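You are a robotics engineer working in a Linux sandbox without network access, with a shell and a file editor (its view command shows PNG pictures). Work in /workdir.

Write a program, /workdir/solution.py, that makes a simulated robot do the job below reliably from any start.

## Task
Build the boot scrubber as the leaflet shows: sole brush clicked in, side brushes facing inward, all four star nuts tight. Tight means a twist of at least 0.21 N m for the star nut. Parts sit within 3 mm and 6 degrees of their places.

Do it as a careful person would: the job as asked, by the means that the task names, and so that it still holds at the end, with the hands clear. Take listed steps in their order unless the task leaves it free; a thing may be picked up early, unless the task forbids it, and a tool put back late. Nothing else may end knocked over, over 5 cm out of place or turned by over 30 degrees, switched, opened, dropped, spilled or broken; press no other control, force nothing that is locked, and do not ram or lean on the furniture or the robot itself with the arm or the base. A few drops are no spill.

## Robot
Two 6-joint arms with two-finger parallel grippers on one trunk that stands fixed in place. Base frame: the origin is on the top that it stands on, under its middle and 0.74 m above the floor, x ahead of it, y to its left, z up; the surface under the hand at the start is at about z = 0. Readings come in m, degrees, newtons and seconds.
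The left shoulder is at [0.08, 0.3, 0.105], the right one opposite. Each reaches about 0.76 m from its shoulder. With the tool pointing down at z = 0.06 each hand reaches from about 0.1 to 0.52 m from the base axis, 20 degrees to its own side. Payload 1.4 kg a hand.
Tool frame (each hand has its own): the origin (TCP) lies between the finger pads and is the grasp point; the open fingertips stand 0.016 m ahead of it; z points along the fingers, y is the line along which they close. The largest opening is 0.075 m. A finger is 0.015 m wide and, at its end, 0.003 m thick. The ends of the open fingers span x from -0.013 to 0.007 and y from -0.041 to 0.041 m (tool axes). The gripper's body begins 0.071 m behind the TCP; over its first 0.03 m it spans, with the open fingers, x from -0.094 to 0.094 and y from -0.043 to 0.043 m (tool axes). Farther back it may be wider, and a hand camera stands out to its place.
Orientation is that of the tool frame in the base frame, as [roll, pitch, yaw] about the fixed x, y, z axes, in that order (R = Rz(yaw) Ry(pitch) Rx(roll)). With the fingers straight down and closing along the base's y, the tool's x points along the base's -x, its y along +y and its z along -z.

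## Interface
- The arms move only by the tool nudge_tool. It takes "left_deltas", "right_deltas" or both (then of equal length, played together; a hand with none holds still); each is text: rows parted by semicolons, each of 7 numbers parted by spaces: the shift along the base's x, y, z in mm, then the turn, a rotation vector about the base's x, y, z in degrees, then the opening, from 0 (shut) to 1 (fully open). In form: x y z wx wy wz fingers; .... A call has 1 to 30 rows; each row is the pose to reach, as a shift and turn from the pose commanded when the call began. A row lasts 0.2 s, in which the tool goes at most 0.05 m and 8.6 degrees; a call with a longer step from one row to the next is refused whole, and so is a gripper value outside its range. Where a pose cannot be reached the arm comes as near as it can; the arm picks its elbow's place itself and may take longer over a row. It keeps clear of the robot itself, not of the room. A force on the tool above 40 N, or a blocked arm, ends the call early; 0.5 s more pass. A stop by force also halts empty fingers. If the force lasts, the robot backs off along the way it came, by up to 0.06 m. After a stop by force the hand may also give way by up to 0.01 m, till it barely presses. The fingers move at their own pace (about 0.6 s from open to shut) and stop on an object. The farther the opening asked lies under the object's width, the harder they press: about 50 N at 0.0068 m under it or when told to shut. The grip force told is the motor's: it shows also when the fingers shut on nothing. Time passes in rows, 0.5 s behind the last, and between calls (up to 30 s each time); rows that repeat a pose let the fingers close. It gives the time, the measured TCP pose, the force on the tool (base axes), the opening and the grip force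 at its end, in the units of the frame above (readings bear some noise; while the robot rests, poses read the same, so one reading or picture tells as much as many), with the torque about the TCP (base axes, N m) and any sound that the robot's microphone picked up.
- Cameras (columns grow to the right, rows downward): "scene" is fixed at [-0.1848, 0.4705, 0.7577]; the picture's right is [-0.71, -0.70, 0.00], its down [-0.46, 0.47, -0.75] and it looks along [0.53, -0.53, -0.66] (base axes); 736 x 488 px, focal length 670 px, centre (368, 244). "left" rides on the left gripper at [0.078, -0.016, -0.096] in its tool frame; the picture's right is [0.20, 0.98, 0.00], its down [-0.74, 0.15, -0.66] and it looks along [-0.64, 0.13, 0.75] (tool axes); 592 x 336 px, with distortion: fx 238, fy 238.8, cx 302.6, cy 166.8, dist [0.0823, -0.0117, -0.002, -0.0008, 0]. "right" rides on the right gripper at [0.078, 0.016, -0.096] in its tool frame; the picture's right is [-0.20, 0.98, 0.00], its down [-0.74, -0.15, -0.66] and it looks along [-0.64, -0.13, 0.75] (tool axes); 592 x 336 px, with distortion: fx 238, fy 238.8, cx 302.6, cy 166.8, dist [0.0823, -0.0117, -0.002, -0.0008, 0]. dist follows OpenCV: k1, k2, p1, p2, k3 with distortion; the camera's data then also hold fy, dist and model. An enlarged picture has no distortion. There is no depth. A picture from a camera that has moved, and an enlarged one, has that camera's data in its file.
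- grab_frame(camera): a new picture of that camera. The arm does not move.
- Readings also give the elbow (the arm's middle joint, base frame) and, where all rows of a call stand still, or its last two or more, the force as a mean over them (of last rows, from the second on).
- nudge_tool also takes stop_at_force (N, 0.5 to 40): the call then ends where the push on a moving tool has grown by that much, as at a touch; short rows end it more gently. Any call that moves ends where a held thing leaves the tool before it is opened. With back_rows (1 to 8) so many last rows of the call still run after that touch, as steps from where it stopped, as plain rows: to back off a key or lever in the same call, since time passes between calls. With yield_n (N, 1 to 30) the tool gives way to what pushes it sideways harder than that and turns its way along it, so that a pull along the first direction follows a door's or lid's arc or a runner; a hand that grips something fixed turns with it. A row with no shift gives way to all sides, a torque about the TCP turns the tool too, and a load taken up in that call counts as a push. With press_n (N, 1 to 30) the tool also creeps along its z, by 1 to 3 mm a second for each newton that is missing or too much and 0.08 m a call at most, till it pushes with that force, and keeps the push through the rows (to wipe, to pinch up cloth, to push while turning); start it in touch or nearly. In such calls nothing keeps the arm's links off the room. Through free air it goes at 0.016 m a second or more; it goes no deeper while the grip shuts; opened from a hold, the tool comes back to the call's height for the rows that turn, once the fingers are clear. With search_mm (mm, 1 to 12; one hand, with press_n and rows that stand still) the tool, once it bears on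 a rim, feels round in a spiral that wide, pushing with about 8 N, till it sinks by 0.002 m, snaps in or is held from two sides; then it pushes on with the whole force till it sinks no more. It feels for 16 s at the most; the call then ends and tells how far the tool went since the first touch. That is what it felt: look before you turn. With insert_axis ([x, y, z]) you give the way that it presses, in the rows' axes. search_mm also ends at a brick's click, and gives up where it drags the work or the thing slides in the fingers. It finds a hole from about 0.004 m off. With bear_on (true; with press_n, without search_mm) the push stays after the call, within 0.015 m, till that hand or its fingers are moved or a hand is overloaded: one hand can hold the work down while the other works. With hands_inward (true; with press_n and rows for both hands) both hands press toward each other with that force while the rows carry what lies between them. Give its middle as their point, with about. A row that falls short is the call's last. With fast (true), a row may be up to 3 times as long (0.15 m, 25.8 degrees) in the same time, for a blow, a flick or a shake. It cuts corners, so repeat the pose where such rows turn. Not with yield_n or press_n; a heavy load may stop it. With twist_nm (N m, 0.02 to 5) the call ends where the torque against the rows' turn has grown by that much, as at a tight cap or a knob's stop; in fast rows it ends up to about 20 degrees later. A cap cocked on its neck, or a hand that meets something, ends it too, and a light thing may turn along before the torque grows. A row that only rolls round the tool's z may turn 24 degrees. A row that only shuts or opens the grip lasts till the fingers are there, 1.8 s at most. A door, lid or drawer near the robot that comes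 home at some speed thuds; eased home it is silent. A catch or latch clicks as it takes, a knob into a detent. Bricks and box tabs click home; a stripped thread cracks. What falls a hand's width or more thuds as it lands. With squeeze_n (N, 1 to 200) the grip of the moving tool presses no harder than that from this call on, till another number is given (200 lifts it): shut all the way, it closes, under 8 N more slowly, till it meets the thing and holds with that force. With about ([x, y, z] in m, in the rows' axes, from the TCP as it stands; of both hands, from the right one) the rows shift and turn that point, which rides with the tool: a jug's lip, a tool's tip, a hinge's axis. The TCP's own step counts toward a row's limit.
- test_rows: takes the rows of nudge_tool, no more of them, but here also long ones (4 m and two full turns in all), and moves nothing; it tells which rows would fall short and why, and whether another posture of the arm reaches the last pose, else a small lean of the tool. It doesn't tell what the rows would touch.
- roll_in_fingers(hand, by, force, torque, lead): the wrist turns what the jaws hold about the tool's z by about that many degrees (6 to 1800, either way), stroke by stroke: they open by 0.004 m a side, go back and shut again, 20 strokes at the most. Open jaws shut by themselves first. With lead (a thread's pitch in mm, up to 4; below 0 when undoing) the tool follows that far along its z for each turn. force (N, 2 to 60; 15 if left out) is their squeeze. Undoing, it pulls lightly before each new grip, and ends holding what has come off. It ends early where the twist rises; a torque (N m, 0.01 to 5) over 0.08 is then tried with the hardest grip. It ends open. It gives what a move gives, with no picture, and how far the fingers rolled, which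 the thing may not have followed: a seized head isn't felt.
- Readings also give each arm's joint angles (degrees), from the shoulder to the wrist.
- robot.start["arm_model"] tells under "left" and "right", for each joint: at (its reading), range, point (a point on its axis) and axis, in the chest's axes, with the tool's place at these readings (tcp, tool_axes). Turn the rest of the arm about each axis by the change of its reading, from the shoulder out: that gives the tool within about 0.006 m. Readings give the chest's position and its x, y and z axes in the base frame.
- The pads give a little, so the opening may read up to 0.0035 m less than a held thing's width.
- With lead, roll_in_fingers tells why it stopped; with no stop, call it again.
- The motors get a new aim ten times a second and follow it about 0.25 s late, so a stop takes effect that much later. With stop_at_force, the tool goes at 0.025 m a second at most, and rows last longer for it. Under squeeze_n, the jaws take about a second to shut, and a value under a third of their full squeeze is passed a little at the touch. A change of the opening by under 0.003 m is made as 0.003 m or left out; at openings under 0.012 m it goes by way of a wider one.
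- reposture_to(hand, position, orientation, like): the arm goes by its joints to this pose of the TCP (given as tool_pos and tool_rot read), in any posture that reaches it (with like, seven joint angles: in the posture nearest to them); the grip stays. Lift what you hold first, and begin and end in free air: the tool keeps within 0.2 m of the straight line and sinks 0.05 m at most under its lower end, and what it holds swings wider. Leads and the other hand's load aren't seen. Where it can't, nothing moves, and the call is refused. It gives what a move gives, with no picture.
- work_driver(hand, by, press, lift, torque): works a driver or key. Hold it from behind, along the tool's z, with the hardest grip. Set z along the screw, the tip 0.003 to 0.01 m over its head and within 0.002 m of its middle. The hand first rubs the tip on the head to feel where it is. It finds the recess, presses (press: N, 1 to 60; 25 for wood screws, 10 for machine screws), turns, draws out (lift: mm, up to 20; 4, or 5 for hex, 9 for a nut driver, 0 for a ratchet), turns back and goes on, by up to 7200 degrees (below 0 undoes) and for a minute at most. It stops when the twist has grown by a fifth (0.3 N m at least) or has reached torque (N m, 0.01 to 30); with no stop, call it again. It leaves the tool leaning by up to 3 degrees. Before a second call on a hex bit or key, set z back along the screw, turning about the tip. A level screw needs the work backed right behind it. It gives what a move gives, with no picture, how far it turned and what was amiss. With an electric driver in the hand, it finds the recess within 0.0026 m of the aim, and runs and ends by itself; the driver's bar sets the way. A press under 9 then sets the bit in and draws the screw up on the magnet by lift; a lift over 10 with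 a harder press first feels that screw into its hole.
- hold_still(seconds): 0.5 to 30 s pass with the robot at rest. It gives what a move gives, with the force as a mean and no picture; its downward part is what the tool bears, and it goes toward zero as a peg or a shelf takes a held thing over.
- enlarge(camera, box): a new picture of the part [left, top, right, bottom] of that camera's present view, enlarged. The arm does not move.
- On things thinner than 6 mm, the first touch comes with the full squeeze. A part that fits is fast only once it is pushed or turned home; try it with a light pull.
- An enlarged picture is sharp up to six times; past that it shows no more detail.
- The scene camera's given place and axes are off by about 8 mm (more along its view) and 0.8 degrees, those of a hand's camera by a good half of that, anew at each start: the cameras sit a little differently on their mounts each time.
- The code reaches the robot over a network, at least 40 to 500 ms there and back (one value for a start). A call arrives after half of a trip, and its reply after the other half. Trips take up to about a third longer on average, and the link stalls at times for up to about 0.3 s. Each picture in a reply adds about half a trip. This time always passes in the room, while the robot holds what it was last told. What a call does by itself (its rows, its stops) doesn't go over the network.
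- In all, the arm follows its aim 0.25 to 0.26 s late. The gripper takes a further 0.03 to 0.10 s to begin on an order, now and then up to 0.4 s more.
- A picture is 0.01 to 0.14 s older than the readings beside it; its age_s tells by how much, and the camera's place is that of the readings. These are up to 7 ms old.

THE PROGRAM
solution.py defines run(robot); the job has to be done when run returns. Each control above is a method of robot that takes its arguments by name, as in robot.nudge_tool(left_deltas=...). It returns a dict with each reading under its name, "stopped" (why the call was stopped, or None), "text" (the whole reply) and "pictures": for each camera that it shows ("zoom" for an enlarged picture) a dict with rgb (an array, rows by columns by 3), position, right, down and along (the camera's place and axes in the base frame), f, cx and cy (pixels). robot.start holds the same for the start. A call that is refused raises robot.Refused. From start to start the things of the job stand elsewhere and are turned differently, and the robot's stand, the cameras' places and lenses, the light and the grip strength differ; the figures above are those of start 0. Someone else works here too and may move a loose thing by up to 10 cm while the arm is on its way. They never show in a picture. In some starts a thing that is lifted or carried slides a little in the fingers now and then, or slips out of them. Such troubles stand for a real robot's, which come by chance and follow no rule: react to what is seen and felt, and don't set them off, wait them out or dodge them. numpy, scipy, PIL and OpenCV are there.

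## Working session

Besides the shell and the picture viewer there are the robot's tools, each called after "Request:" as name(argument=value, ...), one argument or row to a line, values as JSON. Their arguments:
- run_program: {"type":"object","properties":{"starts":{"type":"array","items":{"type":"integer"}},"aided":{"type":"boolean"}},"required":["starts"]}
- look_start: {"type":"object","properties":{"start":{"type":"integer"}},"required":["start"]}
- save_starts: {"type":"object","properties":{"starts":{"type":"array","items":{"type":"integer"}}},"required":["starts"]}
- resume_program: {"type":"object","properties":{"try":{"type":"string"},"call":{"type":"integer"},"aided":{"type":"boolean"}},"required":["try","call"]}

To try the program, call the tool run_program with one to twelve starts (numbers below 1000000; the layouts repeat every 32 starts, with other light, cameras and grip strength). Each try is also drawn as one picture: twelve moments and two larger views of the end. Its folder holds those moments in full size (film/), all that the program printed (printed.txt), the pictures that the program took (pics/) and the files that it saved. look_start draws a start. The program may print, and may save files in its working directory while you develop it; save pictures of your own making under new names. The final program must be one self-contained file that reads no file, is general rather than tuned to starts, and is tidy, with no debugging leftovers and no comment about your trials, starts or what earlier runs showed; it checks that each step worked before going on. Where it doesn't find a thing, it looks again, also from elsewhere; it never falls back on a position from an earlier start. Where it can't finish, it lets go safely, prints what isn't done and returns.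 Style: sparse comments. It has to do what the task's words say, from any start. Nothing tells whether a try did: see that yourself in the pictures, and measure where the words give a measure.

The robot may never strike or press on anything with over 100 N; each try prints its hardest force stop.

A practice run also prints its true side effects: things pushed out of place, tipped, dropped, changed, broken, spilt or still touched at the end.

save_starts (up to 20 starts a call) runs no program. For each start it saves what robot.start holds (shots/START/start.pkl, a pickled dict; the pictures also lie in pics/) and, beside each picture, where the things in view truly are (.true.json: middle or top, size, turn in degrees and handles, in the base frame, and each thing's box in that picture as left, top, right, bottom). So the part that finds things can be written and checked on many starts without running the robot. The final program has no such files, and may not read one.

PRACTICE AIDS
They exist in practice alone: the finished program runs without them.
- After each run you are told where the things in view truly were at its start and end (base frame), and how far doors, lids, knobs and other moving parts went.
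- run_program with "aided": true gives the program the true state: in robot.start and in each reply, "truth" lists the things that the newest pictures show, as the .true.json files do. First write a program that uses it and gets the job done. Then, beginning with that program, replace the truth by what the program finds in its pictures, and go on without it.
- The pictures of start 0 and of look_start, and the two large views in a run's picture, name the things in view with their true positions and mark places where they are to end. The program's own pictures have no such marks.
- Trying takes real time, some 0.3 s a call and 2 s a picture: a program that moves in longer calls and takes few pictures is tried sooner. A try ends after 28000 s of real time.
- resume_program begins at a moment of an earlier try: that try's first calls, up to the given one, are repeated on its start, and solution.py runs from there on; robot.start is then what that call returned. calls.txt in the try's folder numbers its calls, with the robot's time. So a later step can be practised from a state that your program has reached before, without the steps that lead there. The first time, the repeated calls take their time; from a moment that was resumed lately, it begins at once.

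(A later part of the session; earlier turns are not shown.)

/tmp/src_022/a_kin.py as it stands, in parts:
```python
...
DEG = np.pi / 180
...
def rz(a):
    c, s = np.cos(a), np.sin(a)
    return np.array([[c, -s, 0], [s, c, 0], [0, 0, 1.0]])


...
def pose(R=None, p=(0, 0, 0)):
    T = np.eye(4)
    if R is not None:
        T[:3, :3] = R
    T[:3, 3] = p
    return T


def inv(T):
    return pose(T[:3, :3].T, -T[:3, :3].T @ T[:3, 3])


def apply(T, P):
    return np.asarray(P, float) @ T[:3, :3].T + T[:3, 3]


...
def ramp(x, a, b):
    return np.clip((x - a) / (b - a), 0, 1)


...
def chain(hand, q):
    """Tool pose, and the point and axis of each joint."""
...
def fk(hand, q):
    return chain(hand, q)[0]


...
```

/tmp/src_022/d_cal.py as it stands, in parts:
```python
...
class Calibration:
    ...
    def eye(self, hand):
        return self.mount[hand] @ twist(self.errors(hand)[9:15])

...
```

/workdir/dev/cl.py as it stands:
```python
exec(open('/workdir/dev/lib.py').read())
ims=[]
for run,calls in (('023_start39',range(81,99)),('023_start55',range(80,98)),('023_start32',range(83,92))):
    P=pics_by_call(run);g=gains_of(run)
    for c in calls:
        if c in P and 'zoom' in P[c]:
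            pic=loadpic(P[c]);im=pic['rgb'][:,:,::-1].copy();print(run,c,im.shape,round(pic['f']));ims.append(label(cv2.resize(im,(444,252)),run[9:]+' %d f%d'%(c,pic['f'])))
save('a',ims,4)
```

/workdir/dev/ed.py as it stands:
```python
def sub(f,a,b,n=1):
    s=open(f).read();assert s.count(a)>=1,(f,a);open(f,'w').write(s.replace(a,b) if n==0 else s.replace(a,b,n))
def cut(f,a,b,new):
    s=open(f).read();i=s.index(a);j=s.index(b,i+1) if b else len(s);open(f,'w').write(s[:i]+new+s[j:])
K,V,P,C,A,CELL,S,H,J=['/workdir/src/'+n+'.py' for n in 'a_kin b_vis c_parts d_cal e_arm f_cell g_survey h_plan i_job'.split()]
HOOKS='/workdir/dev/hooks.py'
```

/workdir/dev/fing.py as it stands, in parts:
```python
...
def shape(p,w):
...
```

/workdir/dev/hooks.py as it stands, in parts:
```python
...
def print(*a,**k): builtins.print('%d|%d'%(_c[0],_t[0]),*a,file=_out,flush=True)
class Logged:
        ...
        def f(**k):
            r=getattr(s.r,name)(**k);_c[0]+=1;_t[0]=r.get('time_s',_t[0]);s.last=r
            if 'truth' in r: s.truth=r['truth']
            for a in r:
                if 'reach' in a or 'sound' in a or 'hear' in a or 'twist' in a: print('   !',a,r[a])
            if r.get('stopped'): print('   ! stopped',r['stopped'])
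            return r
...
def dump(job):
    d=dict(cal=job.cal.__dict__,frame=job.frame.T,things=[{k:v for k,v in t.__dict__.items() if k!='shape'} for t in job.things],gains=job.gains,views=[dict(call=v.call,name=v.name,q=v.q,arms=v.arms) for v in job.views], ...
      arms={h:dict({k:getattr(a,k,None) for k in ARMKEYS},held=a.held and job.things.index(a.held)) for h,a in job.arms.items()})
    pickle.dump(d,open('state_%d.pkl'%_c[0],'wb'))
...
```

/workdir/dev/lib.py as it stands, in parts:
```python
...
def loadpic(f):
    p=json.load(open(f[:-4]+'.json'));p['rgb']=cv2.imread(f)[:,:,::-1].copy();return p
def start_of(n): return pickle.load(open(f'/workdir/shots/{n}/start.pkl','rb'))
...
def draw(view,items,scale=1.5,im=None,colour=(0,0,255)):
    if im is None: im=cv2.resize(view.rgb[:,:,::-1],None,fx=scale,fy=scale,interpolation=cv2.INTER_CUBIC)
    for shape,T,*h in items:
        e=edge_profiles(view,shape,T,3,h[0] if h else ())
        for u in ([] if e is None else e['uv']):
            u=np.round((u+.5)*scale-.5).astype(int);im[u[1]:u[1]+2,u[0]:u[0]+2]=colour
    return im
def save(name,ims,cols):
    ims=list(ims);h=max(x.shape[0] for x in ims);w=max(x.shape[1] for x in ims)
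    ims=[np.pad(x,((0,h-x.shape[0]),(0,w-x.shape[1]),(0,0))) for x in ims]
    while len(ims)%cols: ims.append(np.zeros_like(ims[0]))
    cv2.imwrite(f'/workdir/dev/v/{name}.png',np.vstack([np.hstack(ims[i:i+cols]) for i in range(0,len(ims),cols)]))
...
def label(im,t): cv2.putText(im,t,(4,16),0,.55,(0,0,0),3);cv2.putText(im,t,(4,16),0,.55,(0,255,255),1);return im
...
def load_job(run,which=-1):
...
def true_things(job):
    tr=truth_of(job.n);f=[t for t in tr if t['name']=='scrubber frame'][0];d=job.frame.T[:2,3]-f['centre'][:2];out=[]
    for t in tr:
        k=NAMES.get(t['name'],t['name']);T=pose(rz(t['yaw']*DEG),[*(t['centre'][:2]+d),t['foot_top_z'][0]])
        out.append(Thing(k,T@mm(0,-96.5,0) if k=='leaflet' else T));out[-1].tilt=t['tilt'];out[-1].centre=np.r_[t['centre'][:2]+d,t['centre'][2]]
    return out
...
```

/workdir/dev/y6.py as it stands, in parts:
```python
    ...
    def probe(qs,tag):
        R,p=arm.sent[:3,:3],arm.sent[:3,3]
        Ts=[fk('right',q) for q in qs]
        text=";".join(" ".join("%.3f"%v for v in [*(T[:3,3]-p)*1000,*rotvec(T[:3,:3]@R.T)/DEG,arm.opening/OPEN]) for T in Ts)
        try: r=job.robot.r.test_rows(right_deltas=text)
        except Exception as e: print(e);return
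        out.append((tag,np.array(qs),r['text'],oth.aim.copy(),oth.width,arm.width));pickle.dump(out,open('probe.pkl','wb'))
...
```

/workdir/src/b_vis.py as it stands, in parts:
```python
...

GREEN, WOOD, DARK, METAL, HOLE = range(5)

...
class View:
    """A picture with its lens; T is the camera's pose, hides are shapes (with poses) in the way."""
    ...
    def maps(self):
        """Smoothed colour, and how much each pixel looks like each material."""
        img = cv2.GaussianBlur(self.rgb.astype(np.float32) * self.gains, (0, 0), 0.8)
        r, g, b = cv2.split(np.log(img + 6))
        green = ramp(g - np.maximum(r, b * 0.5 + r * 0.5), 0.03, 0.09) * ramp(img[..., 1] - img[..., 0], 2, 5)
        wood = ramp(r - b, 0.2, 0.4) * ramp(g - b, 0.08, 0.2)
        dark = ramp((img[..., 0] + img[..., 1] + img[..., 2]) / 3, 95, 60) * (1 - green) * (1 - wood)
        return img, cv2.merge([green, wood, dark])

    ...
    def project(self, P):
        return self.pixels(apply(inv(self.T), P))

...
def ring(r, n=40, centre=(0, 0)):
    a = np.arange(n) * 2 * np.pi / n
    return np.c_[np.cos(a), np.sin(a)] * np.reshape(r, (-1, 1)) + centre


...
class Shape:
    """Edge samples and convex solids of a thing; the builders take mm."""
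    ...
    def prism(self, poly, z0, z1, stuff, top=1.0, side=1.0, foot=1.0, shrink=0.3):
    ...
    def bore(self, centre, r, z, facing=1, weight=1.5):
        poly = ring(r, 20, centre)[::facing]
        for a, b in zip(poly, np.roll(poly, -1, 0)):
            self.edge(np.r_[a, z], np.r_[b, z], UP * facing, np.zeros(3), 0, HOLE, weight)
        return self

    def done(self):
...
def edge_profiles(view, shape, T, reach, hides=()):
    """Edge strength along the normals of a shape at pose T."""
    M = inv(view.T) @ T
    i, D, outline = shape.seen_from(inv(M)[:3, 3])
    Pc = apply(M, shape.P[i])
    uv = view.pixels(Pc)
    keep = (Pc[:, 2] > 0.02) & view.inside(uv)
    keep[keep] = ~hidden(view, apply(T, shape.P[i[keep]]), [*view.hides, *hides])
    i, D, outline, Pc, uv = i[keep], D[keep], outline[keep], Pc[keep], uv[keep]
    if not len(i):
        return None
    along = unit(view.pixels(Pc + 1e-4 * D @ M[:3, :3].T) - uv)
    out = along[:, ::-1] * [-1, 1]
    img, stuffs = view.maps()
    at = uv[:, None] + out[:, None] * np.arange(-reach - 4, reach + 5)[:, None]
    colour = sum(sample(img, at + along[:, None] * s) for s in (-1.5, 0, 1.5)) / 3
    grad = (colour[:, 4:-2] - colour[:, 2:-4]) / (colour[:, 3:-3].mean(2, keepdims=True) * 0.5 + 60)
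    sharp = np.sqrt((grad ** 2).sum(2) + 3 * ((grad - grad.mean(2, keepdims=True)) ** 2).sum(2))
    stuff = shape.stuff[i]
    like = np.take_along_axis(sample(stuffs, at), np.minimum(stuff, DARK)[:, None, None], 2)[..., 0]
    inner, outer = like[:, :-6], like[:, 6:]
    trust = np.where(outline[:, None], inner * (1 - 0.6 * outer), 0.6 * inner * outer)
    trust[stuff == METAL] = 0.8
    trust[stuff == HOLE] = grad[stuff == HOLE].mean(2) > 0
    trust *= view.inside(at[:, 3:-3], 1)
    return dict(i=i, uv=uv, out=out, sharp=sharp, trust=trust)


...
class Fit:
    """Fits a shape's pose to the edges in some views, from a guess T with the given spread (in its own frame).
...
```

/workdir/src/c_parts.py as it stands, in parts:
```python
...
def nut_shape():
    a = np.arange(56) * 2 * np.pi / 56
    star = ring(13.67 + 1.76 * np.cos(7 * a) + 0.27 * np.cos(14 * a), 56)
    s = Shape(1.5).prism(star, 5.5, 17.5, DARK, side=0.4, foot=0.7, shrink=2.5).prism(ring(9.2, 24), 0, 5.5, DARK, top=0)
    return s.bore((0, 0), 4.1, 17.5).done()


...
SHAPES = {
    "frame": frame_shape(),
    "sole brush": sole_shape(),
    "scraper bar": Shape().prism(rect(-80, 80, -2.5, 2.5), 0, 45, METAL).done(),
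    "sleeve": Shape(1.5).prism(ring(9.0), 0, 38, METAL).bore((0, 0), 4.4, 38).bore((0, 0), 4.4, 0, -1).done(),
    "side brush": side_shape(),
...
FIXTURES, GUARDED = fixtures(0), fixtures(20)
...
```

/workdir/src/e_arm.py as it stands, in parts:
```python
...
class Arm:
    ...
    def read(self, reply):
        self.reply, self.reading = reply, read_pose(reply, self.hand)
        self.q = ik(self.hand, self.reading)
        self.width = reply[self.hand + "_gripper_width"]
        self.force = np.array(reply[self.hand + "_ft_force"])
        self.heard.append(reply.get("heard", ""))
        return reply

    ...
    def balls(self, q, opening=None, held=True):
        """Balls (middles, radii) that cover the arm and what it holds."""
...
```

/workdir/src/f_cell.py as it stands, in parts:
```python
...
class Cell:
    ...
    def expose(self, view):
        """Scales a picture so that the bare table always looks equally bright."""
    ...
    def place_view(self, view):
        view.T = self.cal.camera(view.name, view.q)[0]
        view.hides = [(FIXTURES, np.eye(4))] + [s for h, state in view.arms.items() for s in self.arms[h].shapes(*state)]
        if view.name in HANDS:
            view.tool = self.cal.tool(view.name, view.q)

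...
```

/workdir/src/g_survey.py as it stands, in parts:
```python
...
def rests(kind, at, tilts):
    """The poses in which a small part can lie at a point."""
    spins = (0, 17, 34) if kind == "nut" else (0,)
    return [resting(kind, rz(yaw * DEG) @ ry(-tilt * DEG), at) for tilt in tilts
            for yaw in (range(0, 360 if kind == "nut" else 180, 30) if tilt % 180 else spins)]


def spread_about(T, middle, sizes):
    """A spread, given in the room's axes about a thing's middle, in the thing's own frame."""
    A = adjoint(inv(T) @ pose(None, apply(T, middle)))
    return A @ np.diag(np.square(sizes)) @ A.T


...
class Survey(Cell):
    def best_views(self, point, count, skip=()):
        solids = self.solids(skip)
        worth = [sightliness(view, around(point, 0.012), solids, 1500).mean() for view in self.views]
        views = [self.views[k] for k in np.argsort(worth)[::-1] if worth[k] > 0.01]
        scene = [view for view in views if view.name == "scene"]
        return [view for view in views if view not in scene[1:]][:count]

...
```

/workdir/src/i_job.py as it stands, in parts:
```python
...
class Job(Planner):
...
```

```bash
cd /workdir && cat > dev/guard3.py <<'EOF'
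exec(open('/workdir/dev/lib.py').read())
import re,collections
P=pickle.load(open('/workdir/runs/024_start40/probe.pkl','rb'))
class R: start=start_of(8)
job=Job(R);arm=job.arms['right'];oth=job.arms['left'];job.cal.x[:]=0
print(P[0][3]/DEG,chain('left',P[0][3])[1]*1000)
res=[]
for tag,qs,t,ql,wl,wr in P:
    if tag!='base': continue
    m=re.search(r'row (\d+): the arm would meet ([^;,.\n]*)',t);first=int(m[1])-1 if m else None
    pts=chain('left',ql)[1];Q=pts[1]+(pts[2]-pts[1])*np.linspace(0,1,30)[:,None]
    def gap(q):
        B,r=arm.balls(q,wr)
        D=np.linalg.norm(B[:,None]-Q,axis=2)-r[:,None];i,j=np.unravel_index(D.argmin(),D.shape)
        return round(D[i,j]*1000),round(GUARDED.gap(B[:-3],r[:-3],.3)*1000),j,(apply(inv(fk('right',q)),B[i])*1000).round(),(B[i]*1000).round()
    if first: res.append((m[2],*gap(qs[first])))
for w in('the other arm',"the robot's body"):
    L=[r for r in res if r[0]==w];print(w,len(L))
    L.sort(key=lambda r:-(r[1] if 'other' in w else r[2]))
    for r in L[:12]+L[12::6]: print('  ',*r[1:])
EOF
python3 dev/guard3.py; grep -nE "TROUBLE|reach|STEP|PLAN" runs/023_start40/out.txt | cut -c1-260 | sed -n '22,60p'
```

```text
[ 80.21 -10.39  92.89  72.29  -0.     0.  ] [[ 60.   300.   105.  ]
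 [ 63.4  319.71 105.  ]
 [ 55.31 272.79 364.67]
 [ 95.26 504.44 456.15]
 [100.62 535.5  389.2 ]
 [100.62 535.5  389.2 ]]
the other arm 58
   99 27 24 [ -44.    0. -175.] [ 80. 144. 294.]
   86 15 11 [ -7.  50. -56.] [ 97. 211. 185.]
   82 -6 0 [-25.  50. -56.] [127. 255.  74.]
   82 11 11 [ -7.  50. -56.] [109. 221. 193.]
   80 12 13 [-44.  50. -56.] [ 99. 214. 211.]
   80 2 7 [ -6.  50. -56.] [ 97. 223. 154.]
   78 3 9 [-44.  50. -56.] [115. 232. 170.]
   77 1 7 [-25.  51. -56.] [121. 241. 160.]
   72 -7 24 [ -74.  -13. -233.] [101. 174. 300.]
   71 -12 2 [-25.  50. -56.] [111. 247. 116.]
   70 -4 9 [-44.  51. -56.] [ 93. 229. 171.]
   69 -12 3 [-25.  50. -56.] [104. 245. 121.]
   65 -9 6 [ -7.  51. -56.] [118. 255. 151.]
   57 -13 10 [-82.  50. -56.] [118. 262. 191.]
   46 -3 14 [-63.  50. -56.] [111. 268. 222.]
   43 30 22 [-81.  50. -56.] [ 36. 233. 291.]
   41 18 23 [-81.  51. -56.] [ 42. 232. 298.]
   34 -16 10 [-82.  50. -56.] [ 73. 258. 190.]
   32 -20 16 [-82.  51. -56.] [ 73. 252. 238.]
   29 -21 10 [-81. -50. -56.] [ 80. 266. 192.]
the robot's body 50
   109 20 3 [-82.  50. -56.] [136. 218. 114.]
   94 18 8 [-81.  50. -56.] [ 75. 201. 158.]
   98 14 4 [-81.  50. -56.] [ 65. 203. 125.]
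   92 12 0 [-63.  50. -56.] [144. 254.  92.]
   92 10 2 [-63.  50. -56.] [136. 241. 114.]
   90 10 4 [-82. -51. -56.] [113. 224. 128.]
   83 9 3 [-82. -50. -56.] [144. 264. 127.]
   80 7 3 [-82. -50. -56.] [153. 292. 127.]
   79 7 7 [-82. -51. -56.] [142. 263. 158.]
   134 6 9 [-81.  50. -56.] [ 66. 160. 158.]
   87 6 2 [-81.  50. -56.] [115. 231. 113.]
   82 5 7 [-81.  51. -56.] [ 79. 215. 155.]
   92 4 10 [ -44.    0. -175.] [ 76. 173. 169.]
   89 1 3 [-82.  50. -56.] [ 93. 218. 116.]
   197 -2 4 [-82.  50. -56.] [131. 117. 110.]
   68 -6 7 [-81. -50. -56.] [114. 247. 155.]
   74 -12 1 [-82.  50. -56.] [ 89. 236.  98.]
   60 -19 3 [-82. -51. -56.] [104. 255. 122.]
   42 -32 1 [-81. -50. -56.] [106. 283. 109.]
229:265|608 STEP fetch cpu 71
230:265|608 PLAN side brush [155.2  183.94  22.  ] tilt 0 seat 1 right cost 1.5 lean 30 skew 0 open 75 cpu 0.1
232:266|613    ! right hand out of reach, approached as far as the arm can row 11 (row 11: the arm would meet the other arm; short by 0.021 m and 1.0 degrees)
233:266|613 TROUBLE right hand out of reach, approached as far as the arm can
237:269|615 STEP fetch cpu 72
238:269|615 PLAN side brush [ 252.61 -355.47   22.09] tilt 0 seat 0 right cost 2.8 lean -20 skew 0 open 75 cpu 0.1
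239:270|617    ! right hand out of reach, approached as far as the arm can row 1 (row 1: the arm would meet the other arm; short by 0.009 m and 0.0 degrees)
240:270|617 TROUBLE right hand out of reach, approached as far as the arm can
244:273|619 STEP fetch cpu 72
245:273|619 PLAN side brush [155.2  183.94  22.  ] tilt 0 seat 1 right cost 4.9 lean 40 skew 0 open 75 cpu 1.4
248:278|630    ! right hand out of reach, approached as far as the arm can row 1 (row 1: the arm would meet the robot's body; short by 0.005 m and 1.0 degrees)
249:278|630 TROUBLE right hand out of reach, approached as far as the arm can
252:281|633    ! right hand out of reach, approached as far as the arm can row 1 (row 1: the arm would meet the other arm; short by 0.005 m and 0.0 degrees)
253:282|635    ! right hand out of reach, approached as far as the arm can row 1 (row 1: the arm would meet the other arm; short by 0.01 m and 0.0 degrees)
255:283|635 STEP fetch cpu 74
256:283|635 PLAN side brush [154.76 184.91  21.59] tilt 0 seat 1 right cost 5.9 lean 20 skew 0 open 75 cpu 0.9
257:284|637    ! right hand out of reach, approached as far as the arm can row 1 (row 1: the arm would meet the other arm; short by 0.001 m and 3.0 degrees)
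258:284|637 TROUBLE right hand out of reach, approached as far as the arm can
261:287|640    ! right hand out of reach, approached as far as the arm can row 1 (row 1: the arm would meet the other arm; short by 0.01 m and 1.0 degrees)
262:288|641    ! right hand out of reach, approached as far as the arm can row 1 (row 1: the arm would meet the other arm; short by 0.009 m and 0.0 degrees)
264:289|641 STEP fetch cpu 75
265:289|641 PLAN side brush [ 252.61 -355.47   22.09] tilt 0 seat 0 right cost 6.8 lean -20 skew 0 open 75 cpu 1.4
274:298|668 STEP deliver cpu 78
289:311|696 STEP fetch cpu 80
290:311|696 PLAN side brush [154.76 184.91  21.59] tilt 0 seat 1 right cost 10.4 lean 40 skew 0 open 75 cpu 0.1
291:312|702    ! right hand out of reach, approached as far as the arm can row 21 (row 21: the arm would meet the robot's body; short by 0.004 m and 1.0 degrees)
292:312|702 TROUBLE right hand out of reach, approached as far as the arm can
297:316|708 STEP fetch cpu 81
298:316|708 PLAN side brush [154.76 184.91  21.59] tilt 0 seat 1 right cost 11.4 lean 20 skew 0 open 75 cpu 0.1
300:317|710    ! right hand out of reach, approached as far as the arm can row 2 (row 2: the arm would meet the other arm; short by 0.004 m and 2.0 degrees)
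301:317|710 TROUBLE right hand out of reach, approached as far as the arm can
306:321|715 STEP fetch cpu 81
307:321|715 PLAN side brush [154.76 184.91  21.59] tilt 0 seat 1 right cost 15.9 lean 40 skew 0 open 75 cpu 0.1
310:321|715 TROUBLE no free way for the right arm
314:324|718 STEP fetch cpu 82
315:324|718 PLAN side brush [154.76 184.91  21.59] tilt 0 seat 1 right cost 16.9 lean 20 skew 0 open 75 cpu 0.1
318:324|718 TROUBLE no free way for the right arm
322:327|721 STEP fetch cpu 82
323:327|721 PLAN side brush [154.76 184.91  21.59] tilt 0 seat 1 right cost 21.4 lean 40 skew 0 open 75 cpu 0.1
```

```bash
cd /workdir && python3 dev/cl.py | tail -3; grep -E "ADOPT" runs/023_start39/out.txt | head -14 | cut -c1-200
```

```text
023_start32 85 (335, 592, 3) 1380
023_start32 88 (335, 592, 3) 1437
023_start32 91 (335, 592, 3) 1431
46|57 ADOPT board 0.45 0.63(503,-140,@0) 0.51(504,-247,@0) 0.48(501,-42,@0)
80|116 ADOPT side brush 0.62 0.82(380,-376,@0) 0.77(222,382,@0) 0.46(244,341,@0) 0.45(394,-412,@0)
80|116 ADOPT sole brush 0.45 0.11(490,690,@0) 0.03(408,687,@0) 0.01(355,687,@0)
80|116 ADOPT stand 0.35 0.74(427,324,@0) 0.43(204,201,@0) 0.43(176,197,@0)
80|116 ADOPT sole brush 0.45 0.11(491,690,@0) 0.03(405,689,@0) 0.01(355,687,@0)
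80|116 ADOPT scraper bar 0.3 0.82(427,324,@0)
80|116 ADOPT nut 0.64 0.71(538,116,@0) 0.66(673,-252,@0) 0.63(530,-284,@0) 0.52(458,-128,@0) 0.36(272,202,@0) 0.27(671,-238,@0)
89|156 ADOPT nut 0.52 0.48(529,-283,@0)
98|172 ADOPT nut 0.52 0.40(457,-128,@91)
98|172 ADOPT sleeve 0.64 0.77(558,-185,@1) 0.71(392,190,@0) 0.71(408,-89,@1) 0.69(418,75,@1) 0.61(212,219,@1) 0.58(175,190,@1)
136|240 ADOPT sole brush 0.45 0.17(369,678,@0) 0.06(392,655,@0) 0.01(117,645,@0)
136|240 ADOPT nut 1.0 0.61(531,-285,@0) 0.47(457,-128,@0) 0.36(263,202,@0) 0.24(144,656,@0) 0.23(97,686,@0) 0.21(103,656,@0)
146|267 ADOPT nut 0.52 0.39(458,-129,@90)
155|280 ADOPT nut 0.52 0.48(529,-283,@0)
```

View /workdir/dev/v/a.png

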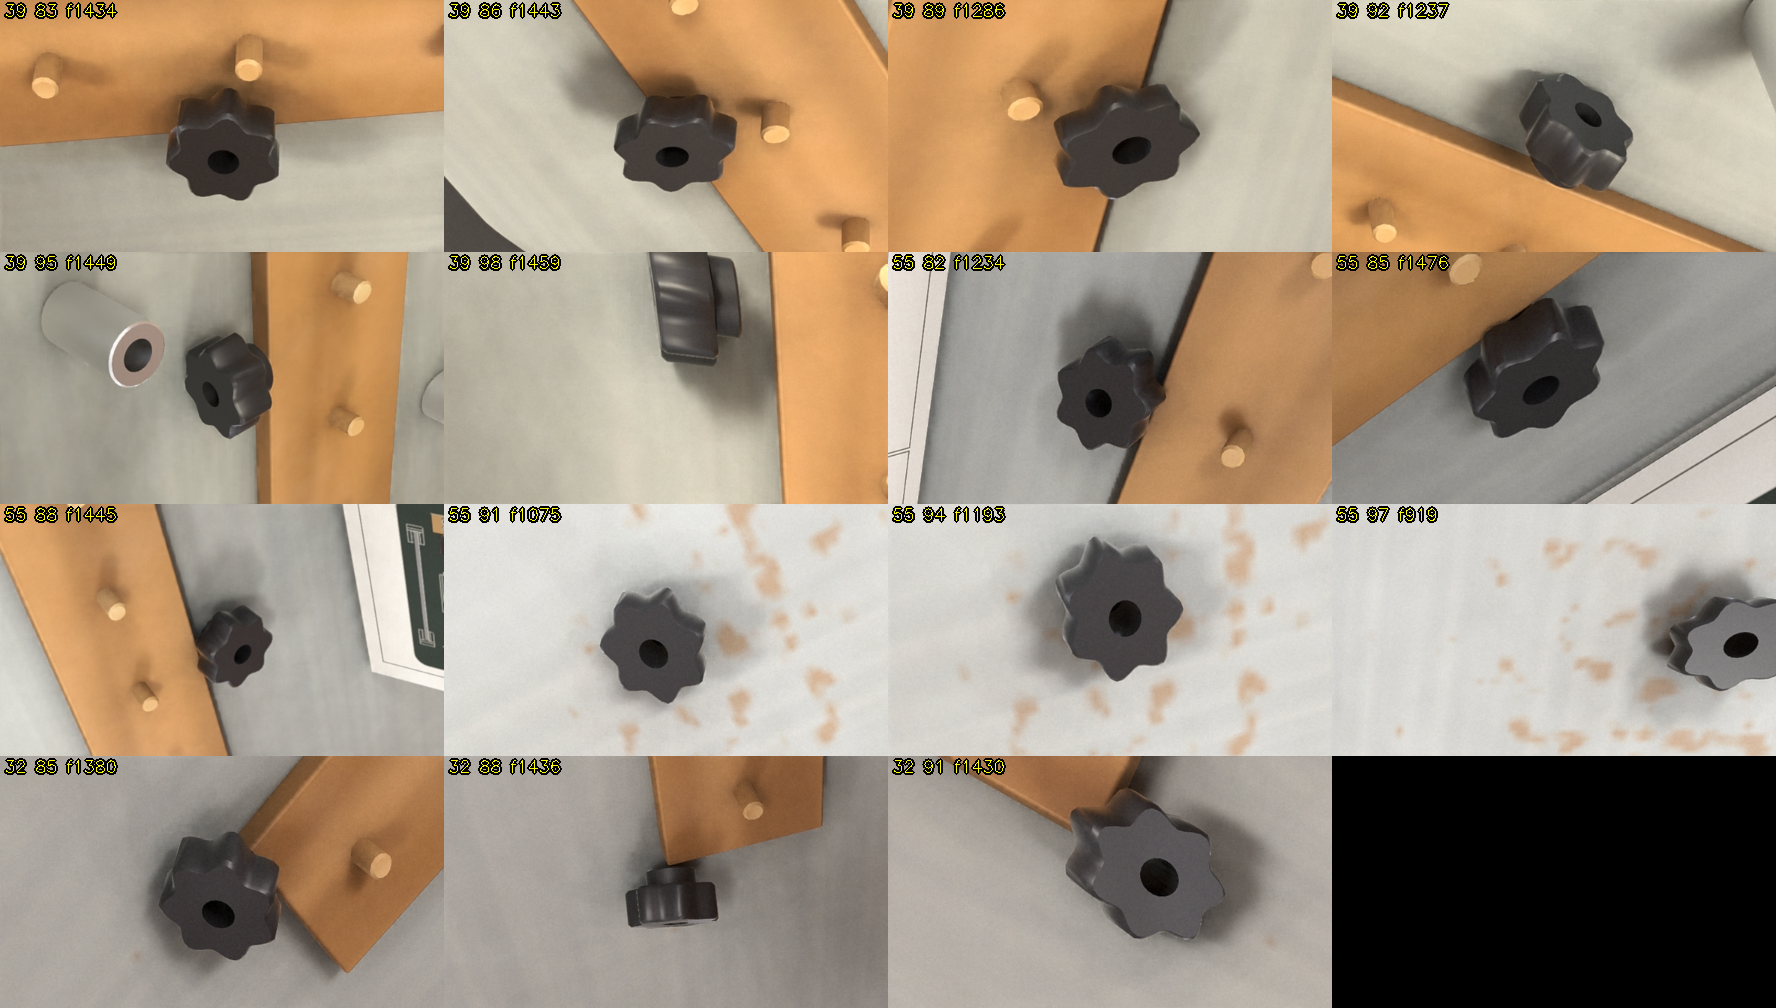

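```bash
cd /workdir && cat > dev/so.py <<'EOF'
exec(open('/workdir/dev/lib.py').read())
ims=[]
for run in sys.argv[2:]:
    fs=sorted(int(f.split('_')[-1][:-4]) for f in glob.glob(f'/workdir/runs/{run}/state_*.pkl'))
    job=load_job(run,fs[0]);tt=[t for t in true_things(job) if t.kind==sys.argv[1]]
    for t in tt:
      for v in job.best_views(t.centre,4,job.things):
        uv=v.project(apply(t.T,t.shape.corners));c=(uv.min(0)+uv.max(0))/2;s=np.ptp(uv,axis=0).max()*.6+10
        M=np.array([[110/s,0,110-c[0]*110/s],[0,110/s,110-c[1]*110/s]])
        a=cv2.warpAffine(np.clip(v.maps()[0],0,255).astype(np.uint8)[:,:,::-1],M,(220,220));m=cv2.warpAffine((v.maps()[1][:,:,[2,0,1]]*255).astype(np.uint8),M,(220,220))
        ims.append(np.hstack([label(a,run[9:]+v.name[0]),m]))
save('a',ims,4)
EOF
python3 dev/so.py "sole brush" 023_start39 023_start32 023_start54 023_start55 023_start40
```

```text
(no output)
```

View /workdir/dev/v/a.png

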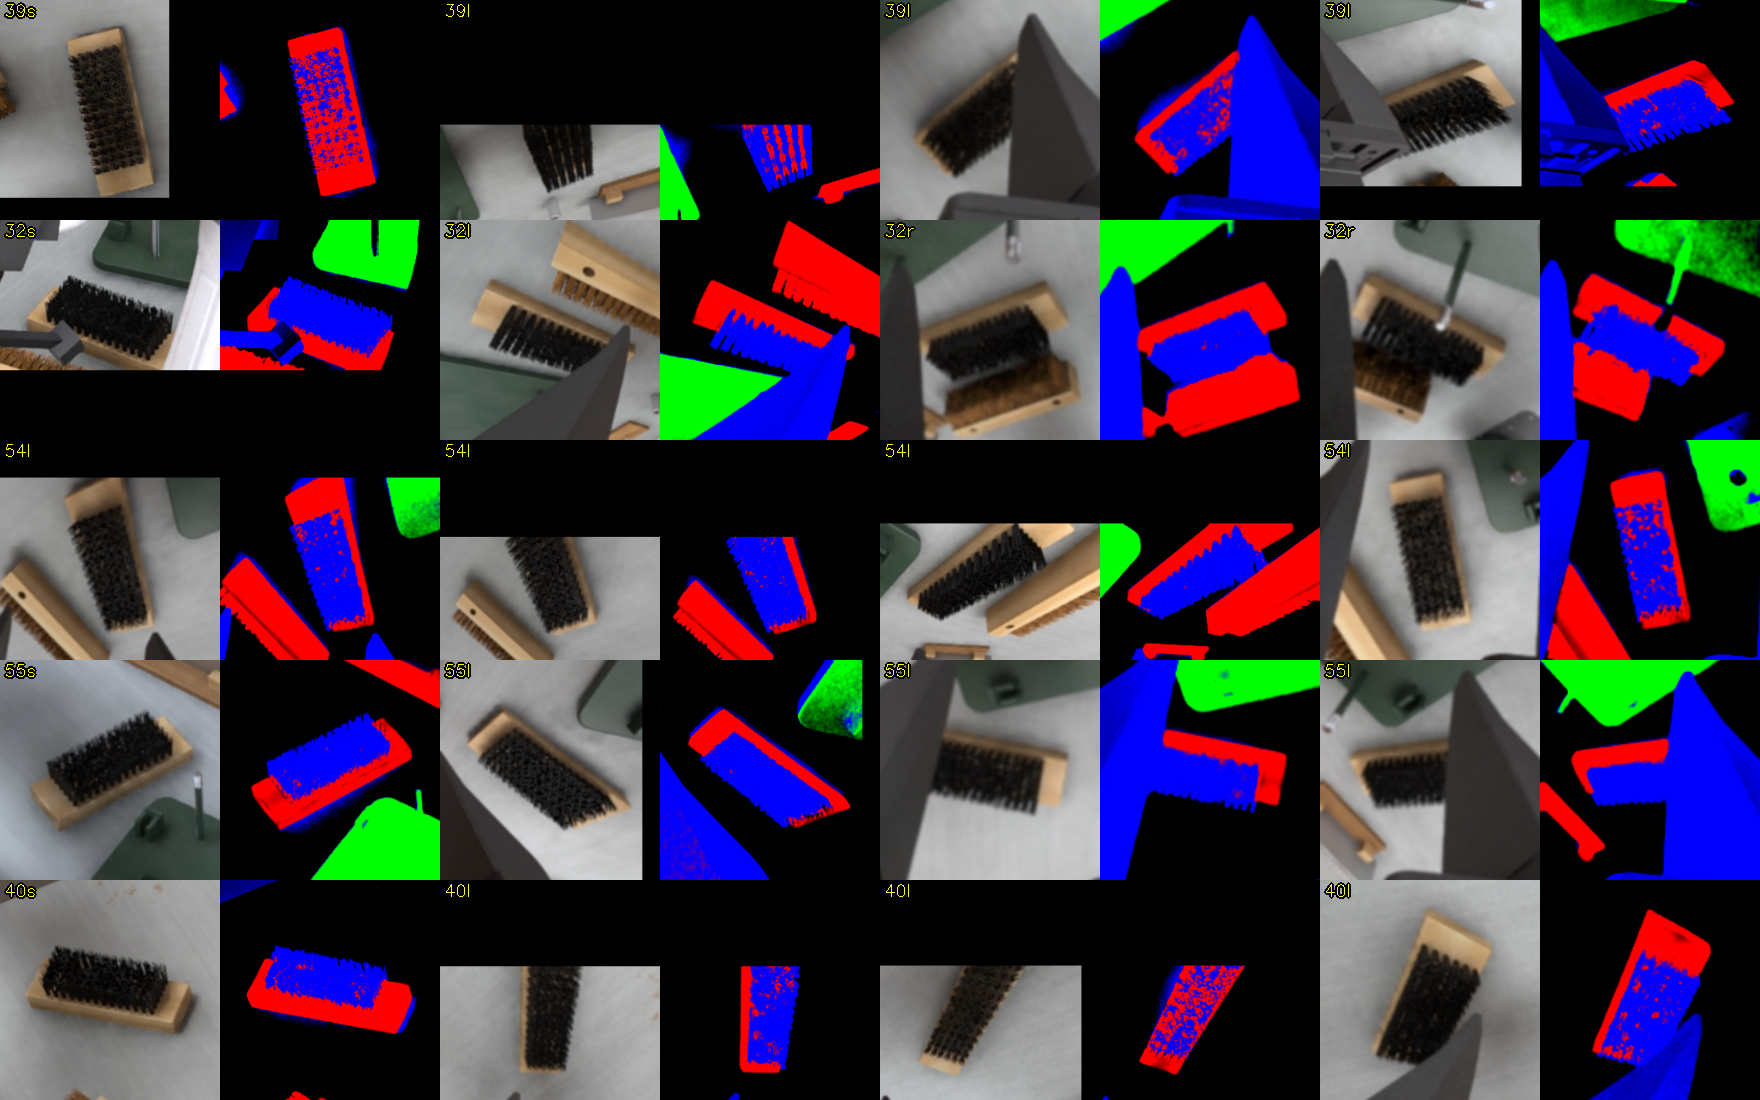

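```bash
cd /workdir && cat > dev/nut1.py <<'EOF'
exec(open('/workdir/dev/lib.py').read())
data=[]
for run,groups in (('023_start39',[(83,86,89),(92,95,98)]),('023_start55',[(82,85,88),(91,94,97)]),('023_start32',[(85,88,91)])):
    fs=sorted(int(f.split('_')[-1][:-4]) for f in glob.glob(f'/workdir/runs/{run}/state_*.pkl'))
    job=load_job(run,fs[0]);nuts=[t for t in true_things(job) if t.kind=='nut']
    for g in groups:
        views=[]
        for c in g:
            base=[v for v in job.views if v.call==c-1][0]
            v=View(loadpic(job.pics[c]),job.gains[base.name]);v.name,v.q,v.arms=base.name,base.q,base.arms;job.place_view(v);job.expose(v);views.append(v)
        t=min(nuts,key=lambda t:np.linalg.norm(views[0].project(t.centre)-views[0].size/2));print(run,g,t.centre,t.tilt,[v.gains.round(2) for v in views])
        for v in views:
            best=[]
            for T in rests('nut',np.r_[t.centre[:2],0],(0,44,90)):
              for sp in ((0,) if T[2,2]>.99 else (0,.3,-.3)):
                T2=T@pose(rz(sp));f=Fit([v],SHAPES['nut'],T2,spread_about(T2,SHAPES['nut'].middle,[.007,.007,.003,.25,.25,.25]),[.006,.004,.002,.001,.0005]);best.append((f.support,f.T))
            s,T=max(best,key=lambda b:b[0]);print('  %.2f'%s,np.arccos(T[2,2])/DEG,apply(T,SHAPES['nut'].middle)*1000);v.hides=[];data.append((v.__dict__,T))
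pickle.dump(data,open('/tmp/nutclose.pkl','wb'))
EOF
time python3 dev/nut1.py; cat > dev/nut2.py <<'EOF'
exec(open('/workdir/dev/lib.py').read())
def views_of(f='/tmp/nutclose.pkl'):
    out=[]
    for d,T in pickle.load(open(f,'rb')): v=View.__new__(View);v.__dict__.update(d);out.append((v,T))
    return out
def crop(v,shape,T,t=''):
    im=draw(v,[(shape,T)],2);c=(v.project(apply(T,shape.middle))*2).astype(int);im=np.pad(im,((200,200),(200,200),(0,0)));return label((255*(im[c[1]+20:c[1]+380,c[0]+20:c[0]+380]/255.)**.7).astype(np.uint8),t)
if __name__=='__main__': save('a',[crop(v,SHAPES['nut'],T) for v,T in views_of()],5)
EOF
python3 dev/nut2.py
```

```text
023_start39 (83, 86, 89) [ 0.52 -0.28  0.02] 0 [array([0.88, 0.91, 1.  ], dtype=float32), array([0.78, 0.81, 0.89], dtype=float32), array([0.79, 0.82, 0.9 ], dtype=float32)]
  0.22 87.99765425254505 [ 524.2  -283.93   15.52]
  0.29 85.91644210812277 [ 526.53 -281.79   16.19]
  0.20 89.86677728551119 [ 522.1  -281.47   14.81]
023_start39 (92, 95, 98) [ 0.46 -0.13  0.01] 90 [array([0.78, 0.81, 0.89], dtype=float32), array([0.97, 1.  , 1.1 ], dtype=float32), array([0.84, 0.87, 0.96], dtype=float32)]
  0.59 89.44482829019343 [ 457.99 -125.79   12.54]
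  0.53 90.44115149370761 [ 458.79 -129.02   12.87]
  0.48 91.38254923128605 [ 456.86 -129.54   16.49]
023_start55 (82, 85, 88) [ 0.54 -0.07  0.01] 9 [array([0.99, 0.99, 1.01], dtype=float32), array([1.09, 1.1 , 1.12], dtype=float32), array([0.91, 0.92, 0.95], dtype=float32)]
  0.50 6.957913215289629 [543.46 -71.78   9.65]
  0.49 8.694410643625915 [540.97 -71.77  10.18]
  0.66 9.331276302381589 [544.42 -71.54   9.43]
023_start55 (91, 94, 97) [ 0.29 -0.29  0.01] 0 [array([0.73, 0.73, 0.74], dtype=float32), array([0.76, 0.76, 0.77], dtype=float32), array([0.74, 0.75, 0.76], dtype=float32)]
  0.51 1.9638718671444735 [ 289.19 -291.82    9.81]
  0.49 2.8236179665469066 [ 289.72 -292.35   10.29]
  0.43 2.7567998892158454 [ 289.72 -292.09   10.65]
023_start32 (85, 88, 91) [ 0.47 -0.41  0.01] 41 [array([0.95, 0.99, 1.03], dtype=float32), array([0.96, 1.  , 1.04], dtype=float32), array([0.9 , 0.94, 0.97], dtype=float32)]
  0.52 40.11822934411093 [ 468.93 -411.71   12.69]
  0.52 44.03054447832196 [ 467.88 -413.59   12.85]
  0.42 35.3452995735319 [ 468.32 -414.43   15.01]
real	0m25.673s
user	0m25.272s
sys	0m0.153s
```

View /workdir/dev/v/a.png

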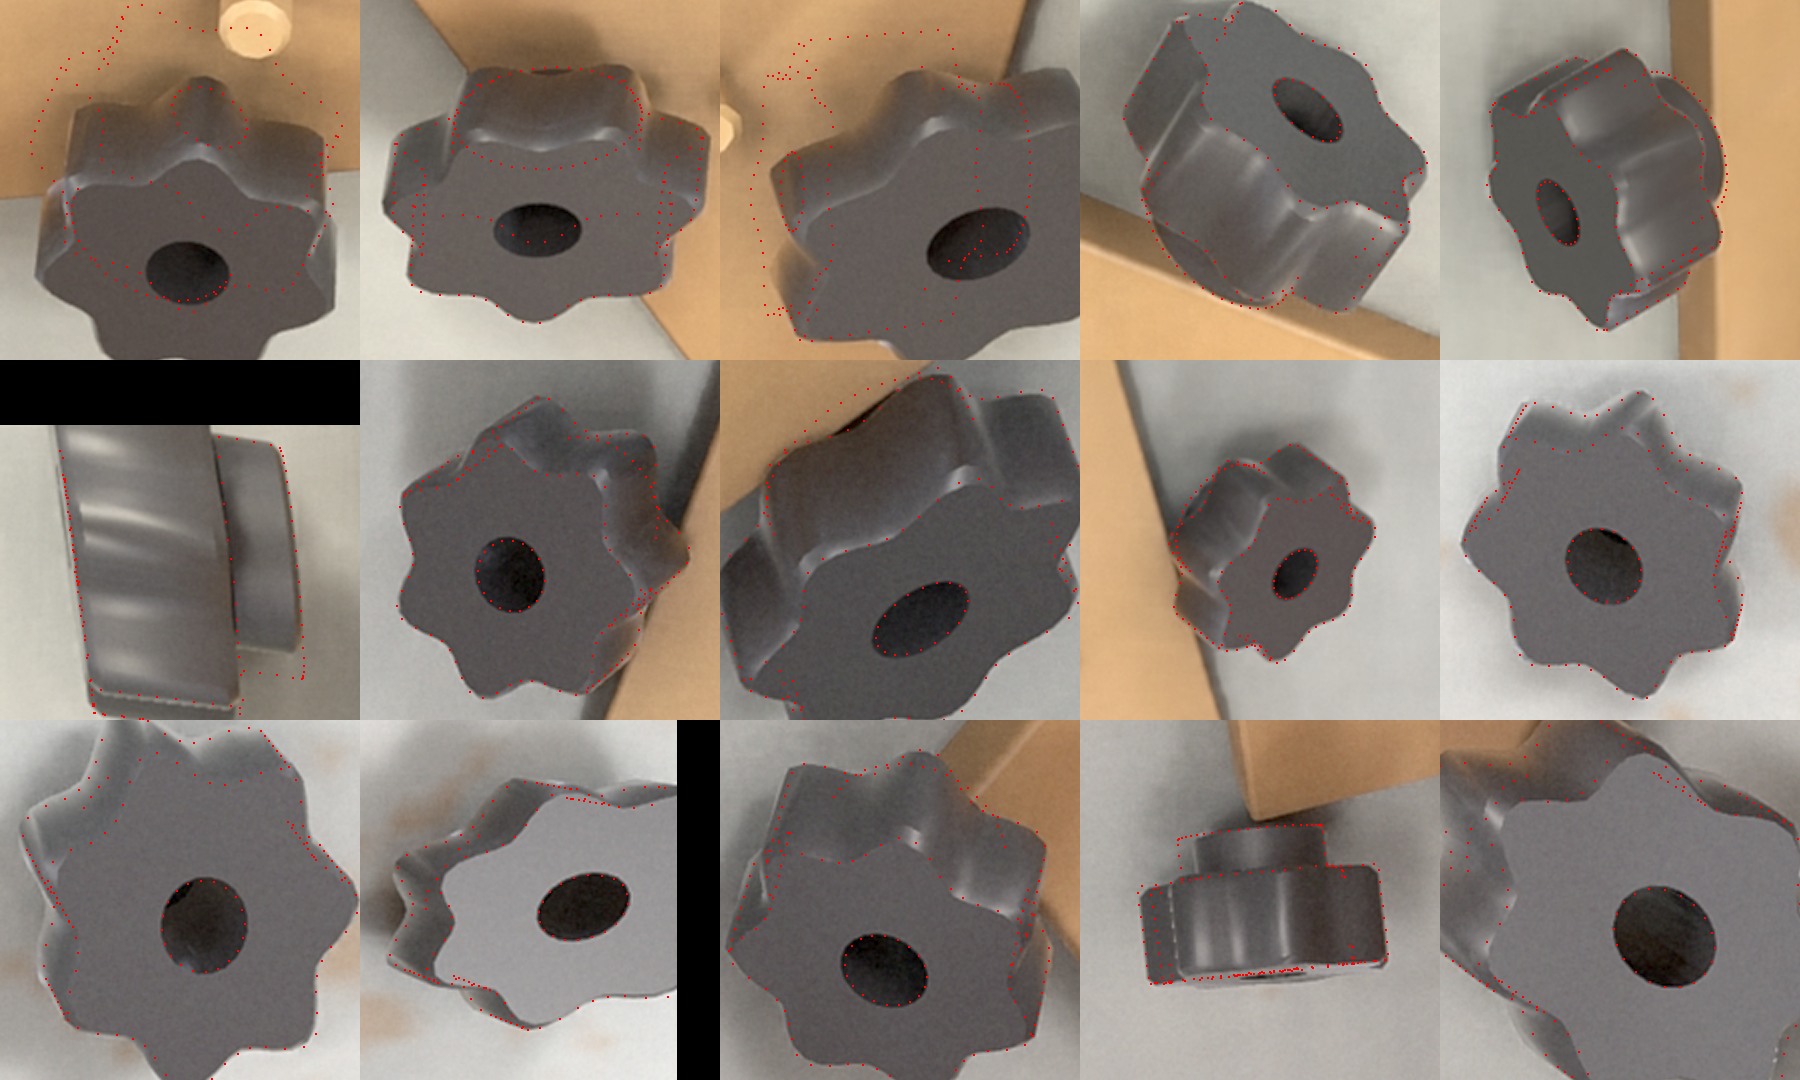

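```bash
cd /workdir && cp -r src /tmp/src_023 && python3 - <<'EOF'
exec(open('/workdir/dev/ed.py').read())
sub(V,'''GREEN, WOOD, DARK, METAL, HOLE = range(5)''','''GREEN, WOOD, DARK, METAL, HOLE = range(5)''')
sub(V,'''        dark = ramp((img[..., 0] + img[..., 1] + img[..., 2]) / 3, 95, 60) * (1 - green) * (1 - wood)
        return img, cv2.merge([green, wood, dark])''','''        dark = ramp(img.mean(2), 145, 105) * (1 - green) * (1 - wood)
        return img, cv2.merge([green, wood, dark])''')
sub(V,'''    trust[stuff == HOLE] = grad[stuff == HOLE].mean(2) > 0
''','''    trust[stuff == HOLE] = 1
    trust *= (grad.mean(2) > 0) | ~((stuff == HOLE) | (stuff == DARK) & outline)[:, None]
''')
EOF
cat > dev/nut3.py <<'EOF'
exec(open('/workdir/dev/nut2.py').read().split('if __name__')[0])
D=views_of()[3:]
def shape(p):
    a = np.arange(56) * 2 * np.pi / 56
    star = ring(p[0] + p[1] * np.cos(7 * a) + p[2] * np.cos(14 * a), 56)
    s = Shape(1.5).prism(star, p[3], p[4], DARK, side=0.4, foot=0.7, shrink=p[8]).prism(ring(p[5], 24), p[7], p[3], DARK, top=0)
    return s.bore((0, 0), p[6], 17.5).done()
def score(p,upd=False):
    s=shape(p);out=[]
    for i,(v,T) in enumerate(D):
        f=Fit([v],s,T,spread_about(T,s.middle,[.003,.003,.003,.1,.1,.1]),[.002,.001,.001]);out.append(f.support)
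        if upd: D[i]=(v,f.T)
    return np.array(out)
View.maps=lru_cache(20)(View.maps.__wrapped__)
p=np.array([13.67,1.76,.27,5.5,17.5,9.2,4.1,0,2.5]);print(score(p,True))
for step in(.5,.3,.15):
    for i in range(9):
        c=[p+np.eye(9)[i]*step*k for k in(-2,-1,0,1,2)];p=max(c,key=lambda p:score(p).mean())
    print(p,score(p,True))
save('a',[crop(v,shape(p),T) for v,T in D],4)
EOF
time python3 dev/nut3.py
```

```text
[0.63 0.6  0.49 0.49 0.55 0.66 0.53 0.52 0.6  0.57 0.35 0.48]
[13.67  1.76  0.27  5.5  17.5   8.2   4.1   0.    1.5 ] [0.67 0.65 0.48 0.56 0.57 0.69 0.57 0.56 0.67 0.65 0.37 0.52]
[13.67  1.76  0.27  5.5  17.5   8.5   4.4   0.    0.9 ] [0.73 0.72 0.49 0.66 0.66 0.73 0.58 0.55 0.66 0.71 0.38 0.6 ]
[13.82  1.76  0.12  5.65 17.5   8.5   4.25  0.    0.6 ] [0.76 0.75 0.47 0.68 0.64 0.75 0.62 0.62 0.72 0.72 0.38 0.62]
real	0m14.258s
user	0m14.004s
sys	0m0.133s
```

```bash
cd /workdir && python3 - <<'EOF'
exec(open('/workdir/dev/ed.py').read())
sub(P,'''    star = ring(13.67 + 1.76 * np.cos(7 * a) + 0.27 * np.cos(14 * a), 56)
    s = Shape(1.5).prism(star, 5.5, 17.5, DARK, side=0.4, foot=0.7, shrink=2.5).prism(ring(9.2, 24), 0, 5.5, DARK, top=0)
    return s.bore((0, 0), 4.1, 17.5).done()''','''    star = ring(13.75 + 1.76 * np.cos(7 * a) + 0.15 * np.cos(14 * a), 56)
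    s = Shape(1.5).prism(star, 5.6, 17.5, DARK, side=0.4, foot=0.7, shrink=0.8).prism(ring(8.5, 24), 0, 5.6, DARK, top=0)
    return s.bore((0, 0), 4.25, 17.5).bore((0, 0), 4.25, 0, -1, 1).done()''')
EOF
cat dev/dl.py; ls /tmp/*.pkl | head -50; grep -E "ADOPT side|thing side|TROUBLE" runs/023_start54/out.txt | cut -c1-170 | head -20; python3 dev/so.py "side brush" 023_start54 023_start55
```

```text
exec(open('/workdir/dev/lib.py').read())
for run in RUNS21:
    job=cached(run);tt=true_things(job);job.things=[];t0=time.time()
    def tag(kind,T,sym=np.pi):
        c=[t for t in tt if t.kind==kind];t=min(c,key=lambda t:np.linalg.norm(t.T[:2,3]-T[:2,3]));d=np.linalg.norm(t.T[:2,3]-T[:2,3])*1000
        a=wrap((yaw_of(T)-yaw_of(t.T))*(1 if kind=='side brush' else 2))/DEG/(1 if kind=='side brush' else 2)
        return '%.0fmm%+.0f'%(d,a) if d<15 and abs(a)<10 else 'X'
    s=[]
    old=job.adopt
    def adopt(found,need):
        for k in dict.fromkeys(f[2] for f in found):
            fs=sorted([f for f in found if f[2]==k],key=lambda f:-f[0]);good=[f for f in fs if tag(k,f[1])!='X'];bad=[f for f in fs if tag(k,f[1])=='X']
            s.append(k[:4]+' '+' '.join('%.2f(%s)'%(f[0],tag(k,f[1])) for f in good[:COUNT[k]])+(' X%.2f'%bad[0][0] if bad else ''))
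        old(found,need)
    job.adopt=adopt
    job.find_large('board');sup,T=job.find_leaflet();s.append('leaf %.2f %s'%(sup,tag('leaflet',T)));job.things+=[Thing('leaflet',T),Thing('wall',T@mm(0,196,0))]
    [job.find_large(k) for k in list(LARGE)[1:]];print(run[9:],'%.0fs'%(time.time()-t0),' | '.join(s))
    pickle.dump([(t.kind,t.T) for t in job.things],open(f'/tmp/big_{run}.pkl','wb'))
/tmp/big_021_start0.pkl
/tmp/big_021_start11.pkl
/tmp/big_021_start15.pkl
/tmp/big_021_start19.pkl
/tmp/big_021_start20.pkl
/tmp/big_021_start22.pkl
/tmp/big_021_start3.pkl
/tmp/big_021_start30.pkl
/tmp/big_021_start31.pkl
/tmp/big_021_start4.pkl
/tmp/big_021_start6.pkl
/tmp/big_021_start7.pkl
/tmp/cal_021_start0.pkl
/tmp/cal_021_start11.pkl
/tmp/cal_021_start15.pkl
/tmp/cal_021_start19.pkl
/tmp/cal_021_start20.pkl
/tmp/cal_021_start22.pkl
/tmp/cal_021_start3.pkl
/tmp/cal_021_start30.pkl
/tmp/cal_021_start31.pkl
/tmp/cal_021_start4.pkl
/tmp/cal_021_start6.pkl
/tmp/cal_021_start7.pkl
/tmp/fing.pkl
/tmp/nutclose.pkl
/tmp/tie_021_start0.pkl
/tmp/tie_021_start11.pkl
/tmp/tie_021_start19.pkl
/tmp/tie_021_start30.pkl
/tmp/tie_021_start31.pkl
/tmp/tie_021_start4.pkl
/tmp/tie_021_start6.pkl
80|151 ADOPT side brush 0.62 0.89(145,-2,@0) 0.53(123,20,@0) 0.48(175,-33,@0) 0.46(471,443,@0)
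80|151 ADOPT side brush 0.62 0.81(464,431,@0) 0.43(444,474,@0) 0.39(494,407,@0) 0.23(166,-721,@0)
83|185  thing side brush sup 0.90 115 x [ 0.57 -0.37 -0.4   0.02 -0.04 -0.1 ]
141|329  thing side brush sup 0.90 104 x [ 0.15  0.03 -0.39  0.07 -0.    0.03]
170|399  thing side brush sup 0.85 57 x [-0.5   0.52 -0.07 -0.01  0.01  0.21]
258|610  thing side brush sup 0.14 205 x [-1.78 -0.41  0.01 -0.   -0.   -0.59]
258|610 TROUBLE the side brush isn't where it was
290|675 ADOPT side brush 0.62 0.84(201,27,@0) 0.50(175,52,@0) 0.47(231,-0,@0) 0.35(282,-158,@0)
293|685  thing side brush sup 0.78 209 x [ 0.2  -0.05  0.15  0.08 -0.04  0.07]
298|702 TROUBLE the side brush isn't where it was
330|764 ADOPT side brush 0.62 0.58(493,459,@0) 0.43(461,478,@0) 0.39(522,431,@0) 0.35(325,-129,@0)
333|774  thing side brush sup 0.90 199 x [-1.49  0.5  -0.42 -0.01  0.01 -0.02]
351|815  thing side brush sup 0.82 146 x [ 0.74 -0.09 -0.6   0.12  0.04 -0.15]
387|888 ADOPT side brush 0.62 0.49(484,449,@1) 0.48(518,441,@0) 0.33(152,-689,@0) 0.32(457,467,@0)
387|888 TROUBLE no side brush was to be found
424|959 ADOPT side brush 0.62 0.66(492,459,@0) 0.35(512,417,@0) 0.27(117,749,@0) 0.18(31,-680,@0)
424|959 TROUBLE no side brush was to be found
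428|968  thing side brush sup 0.92 195 x [ 0.09  0.4   1.2  -0.01  0.04  0.37]
449|1014  thing side brush sup 0.78 141 x [0.91 0.09 0.38 0.07 0.15 0.19]
```

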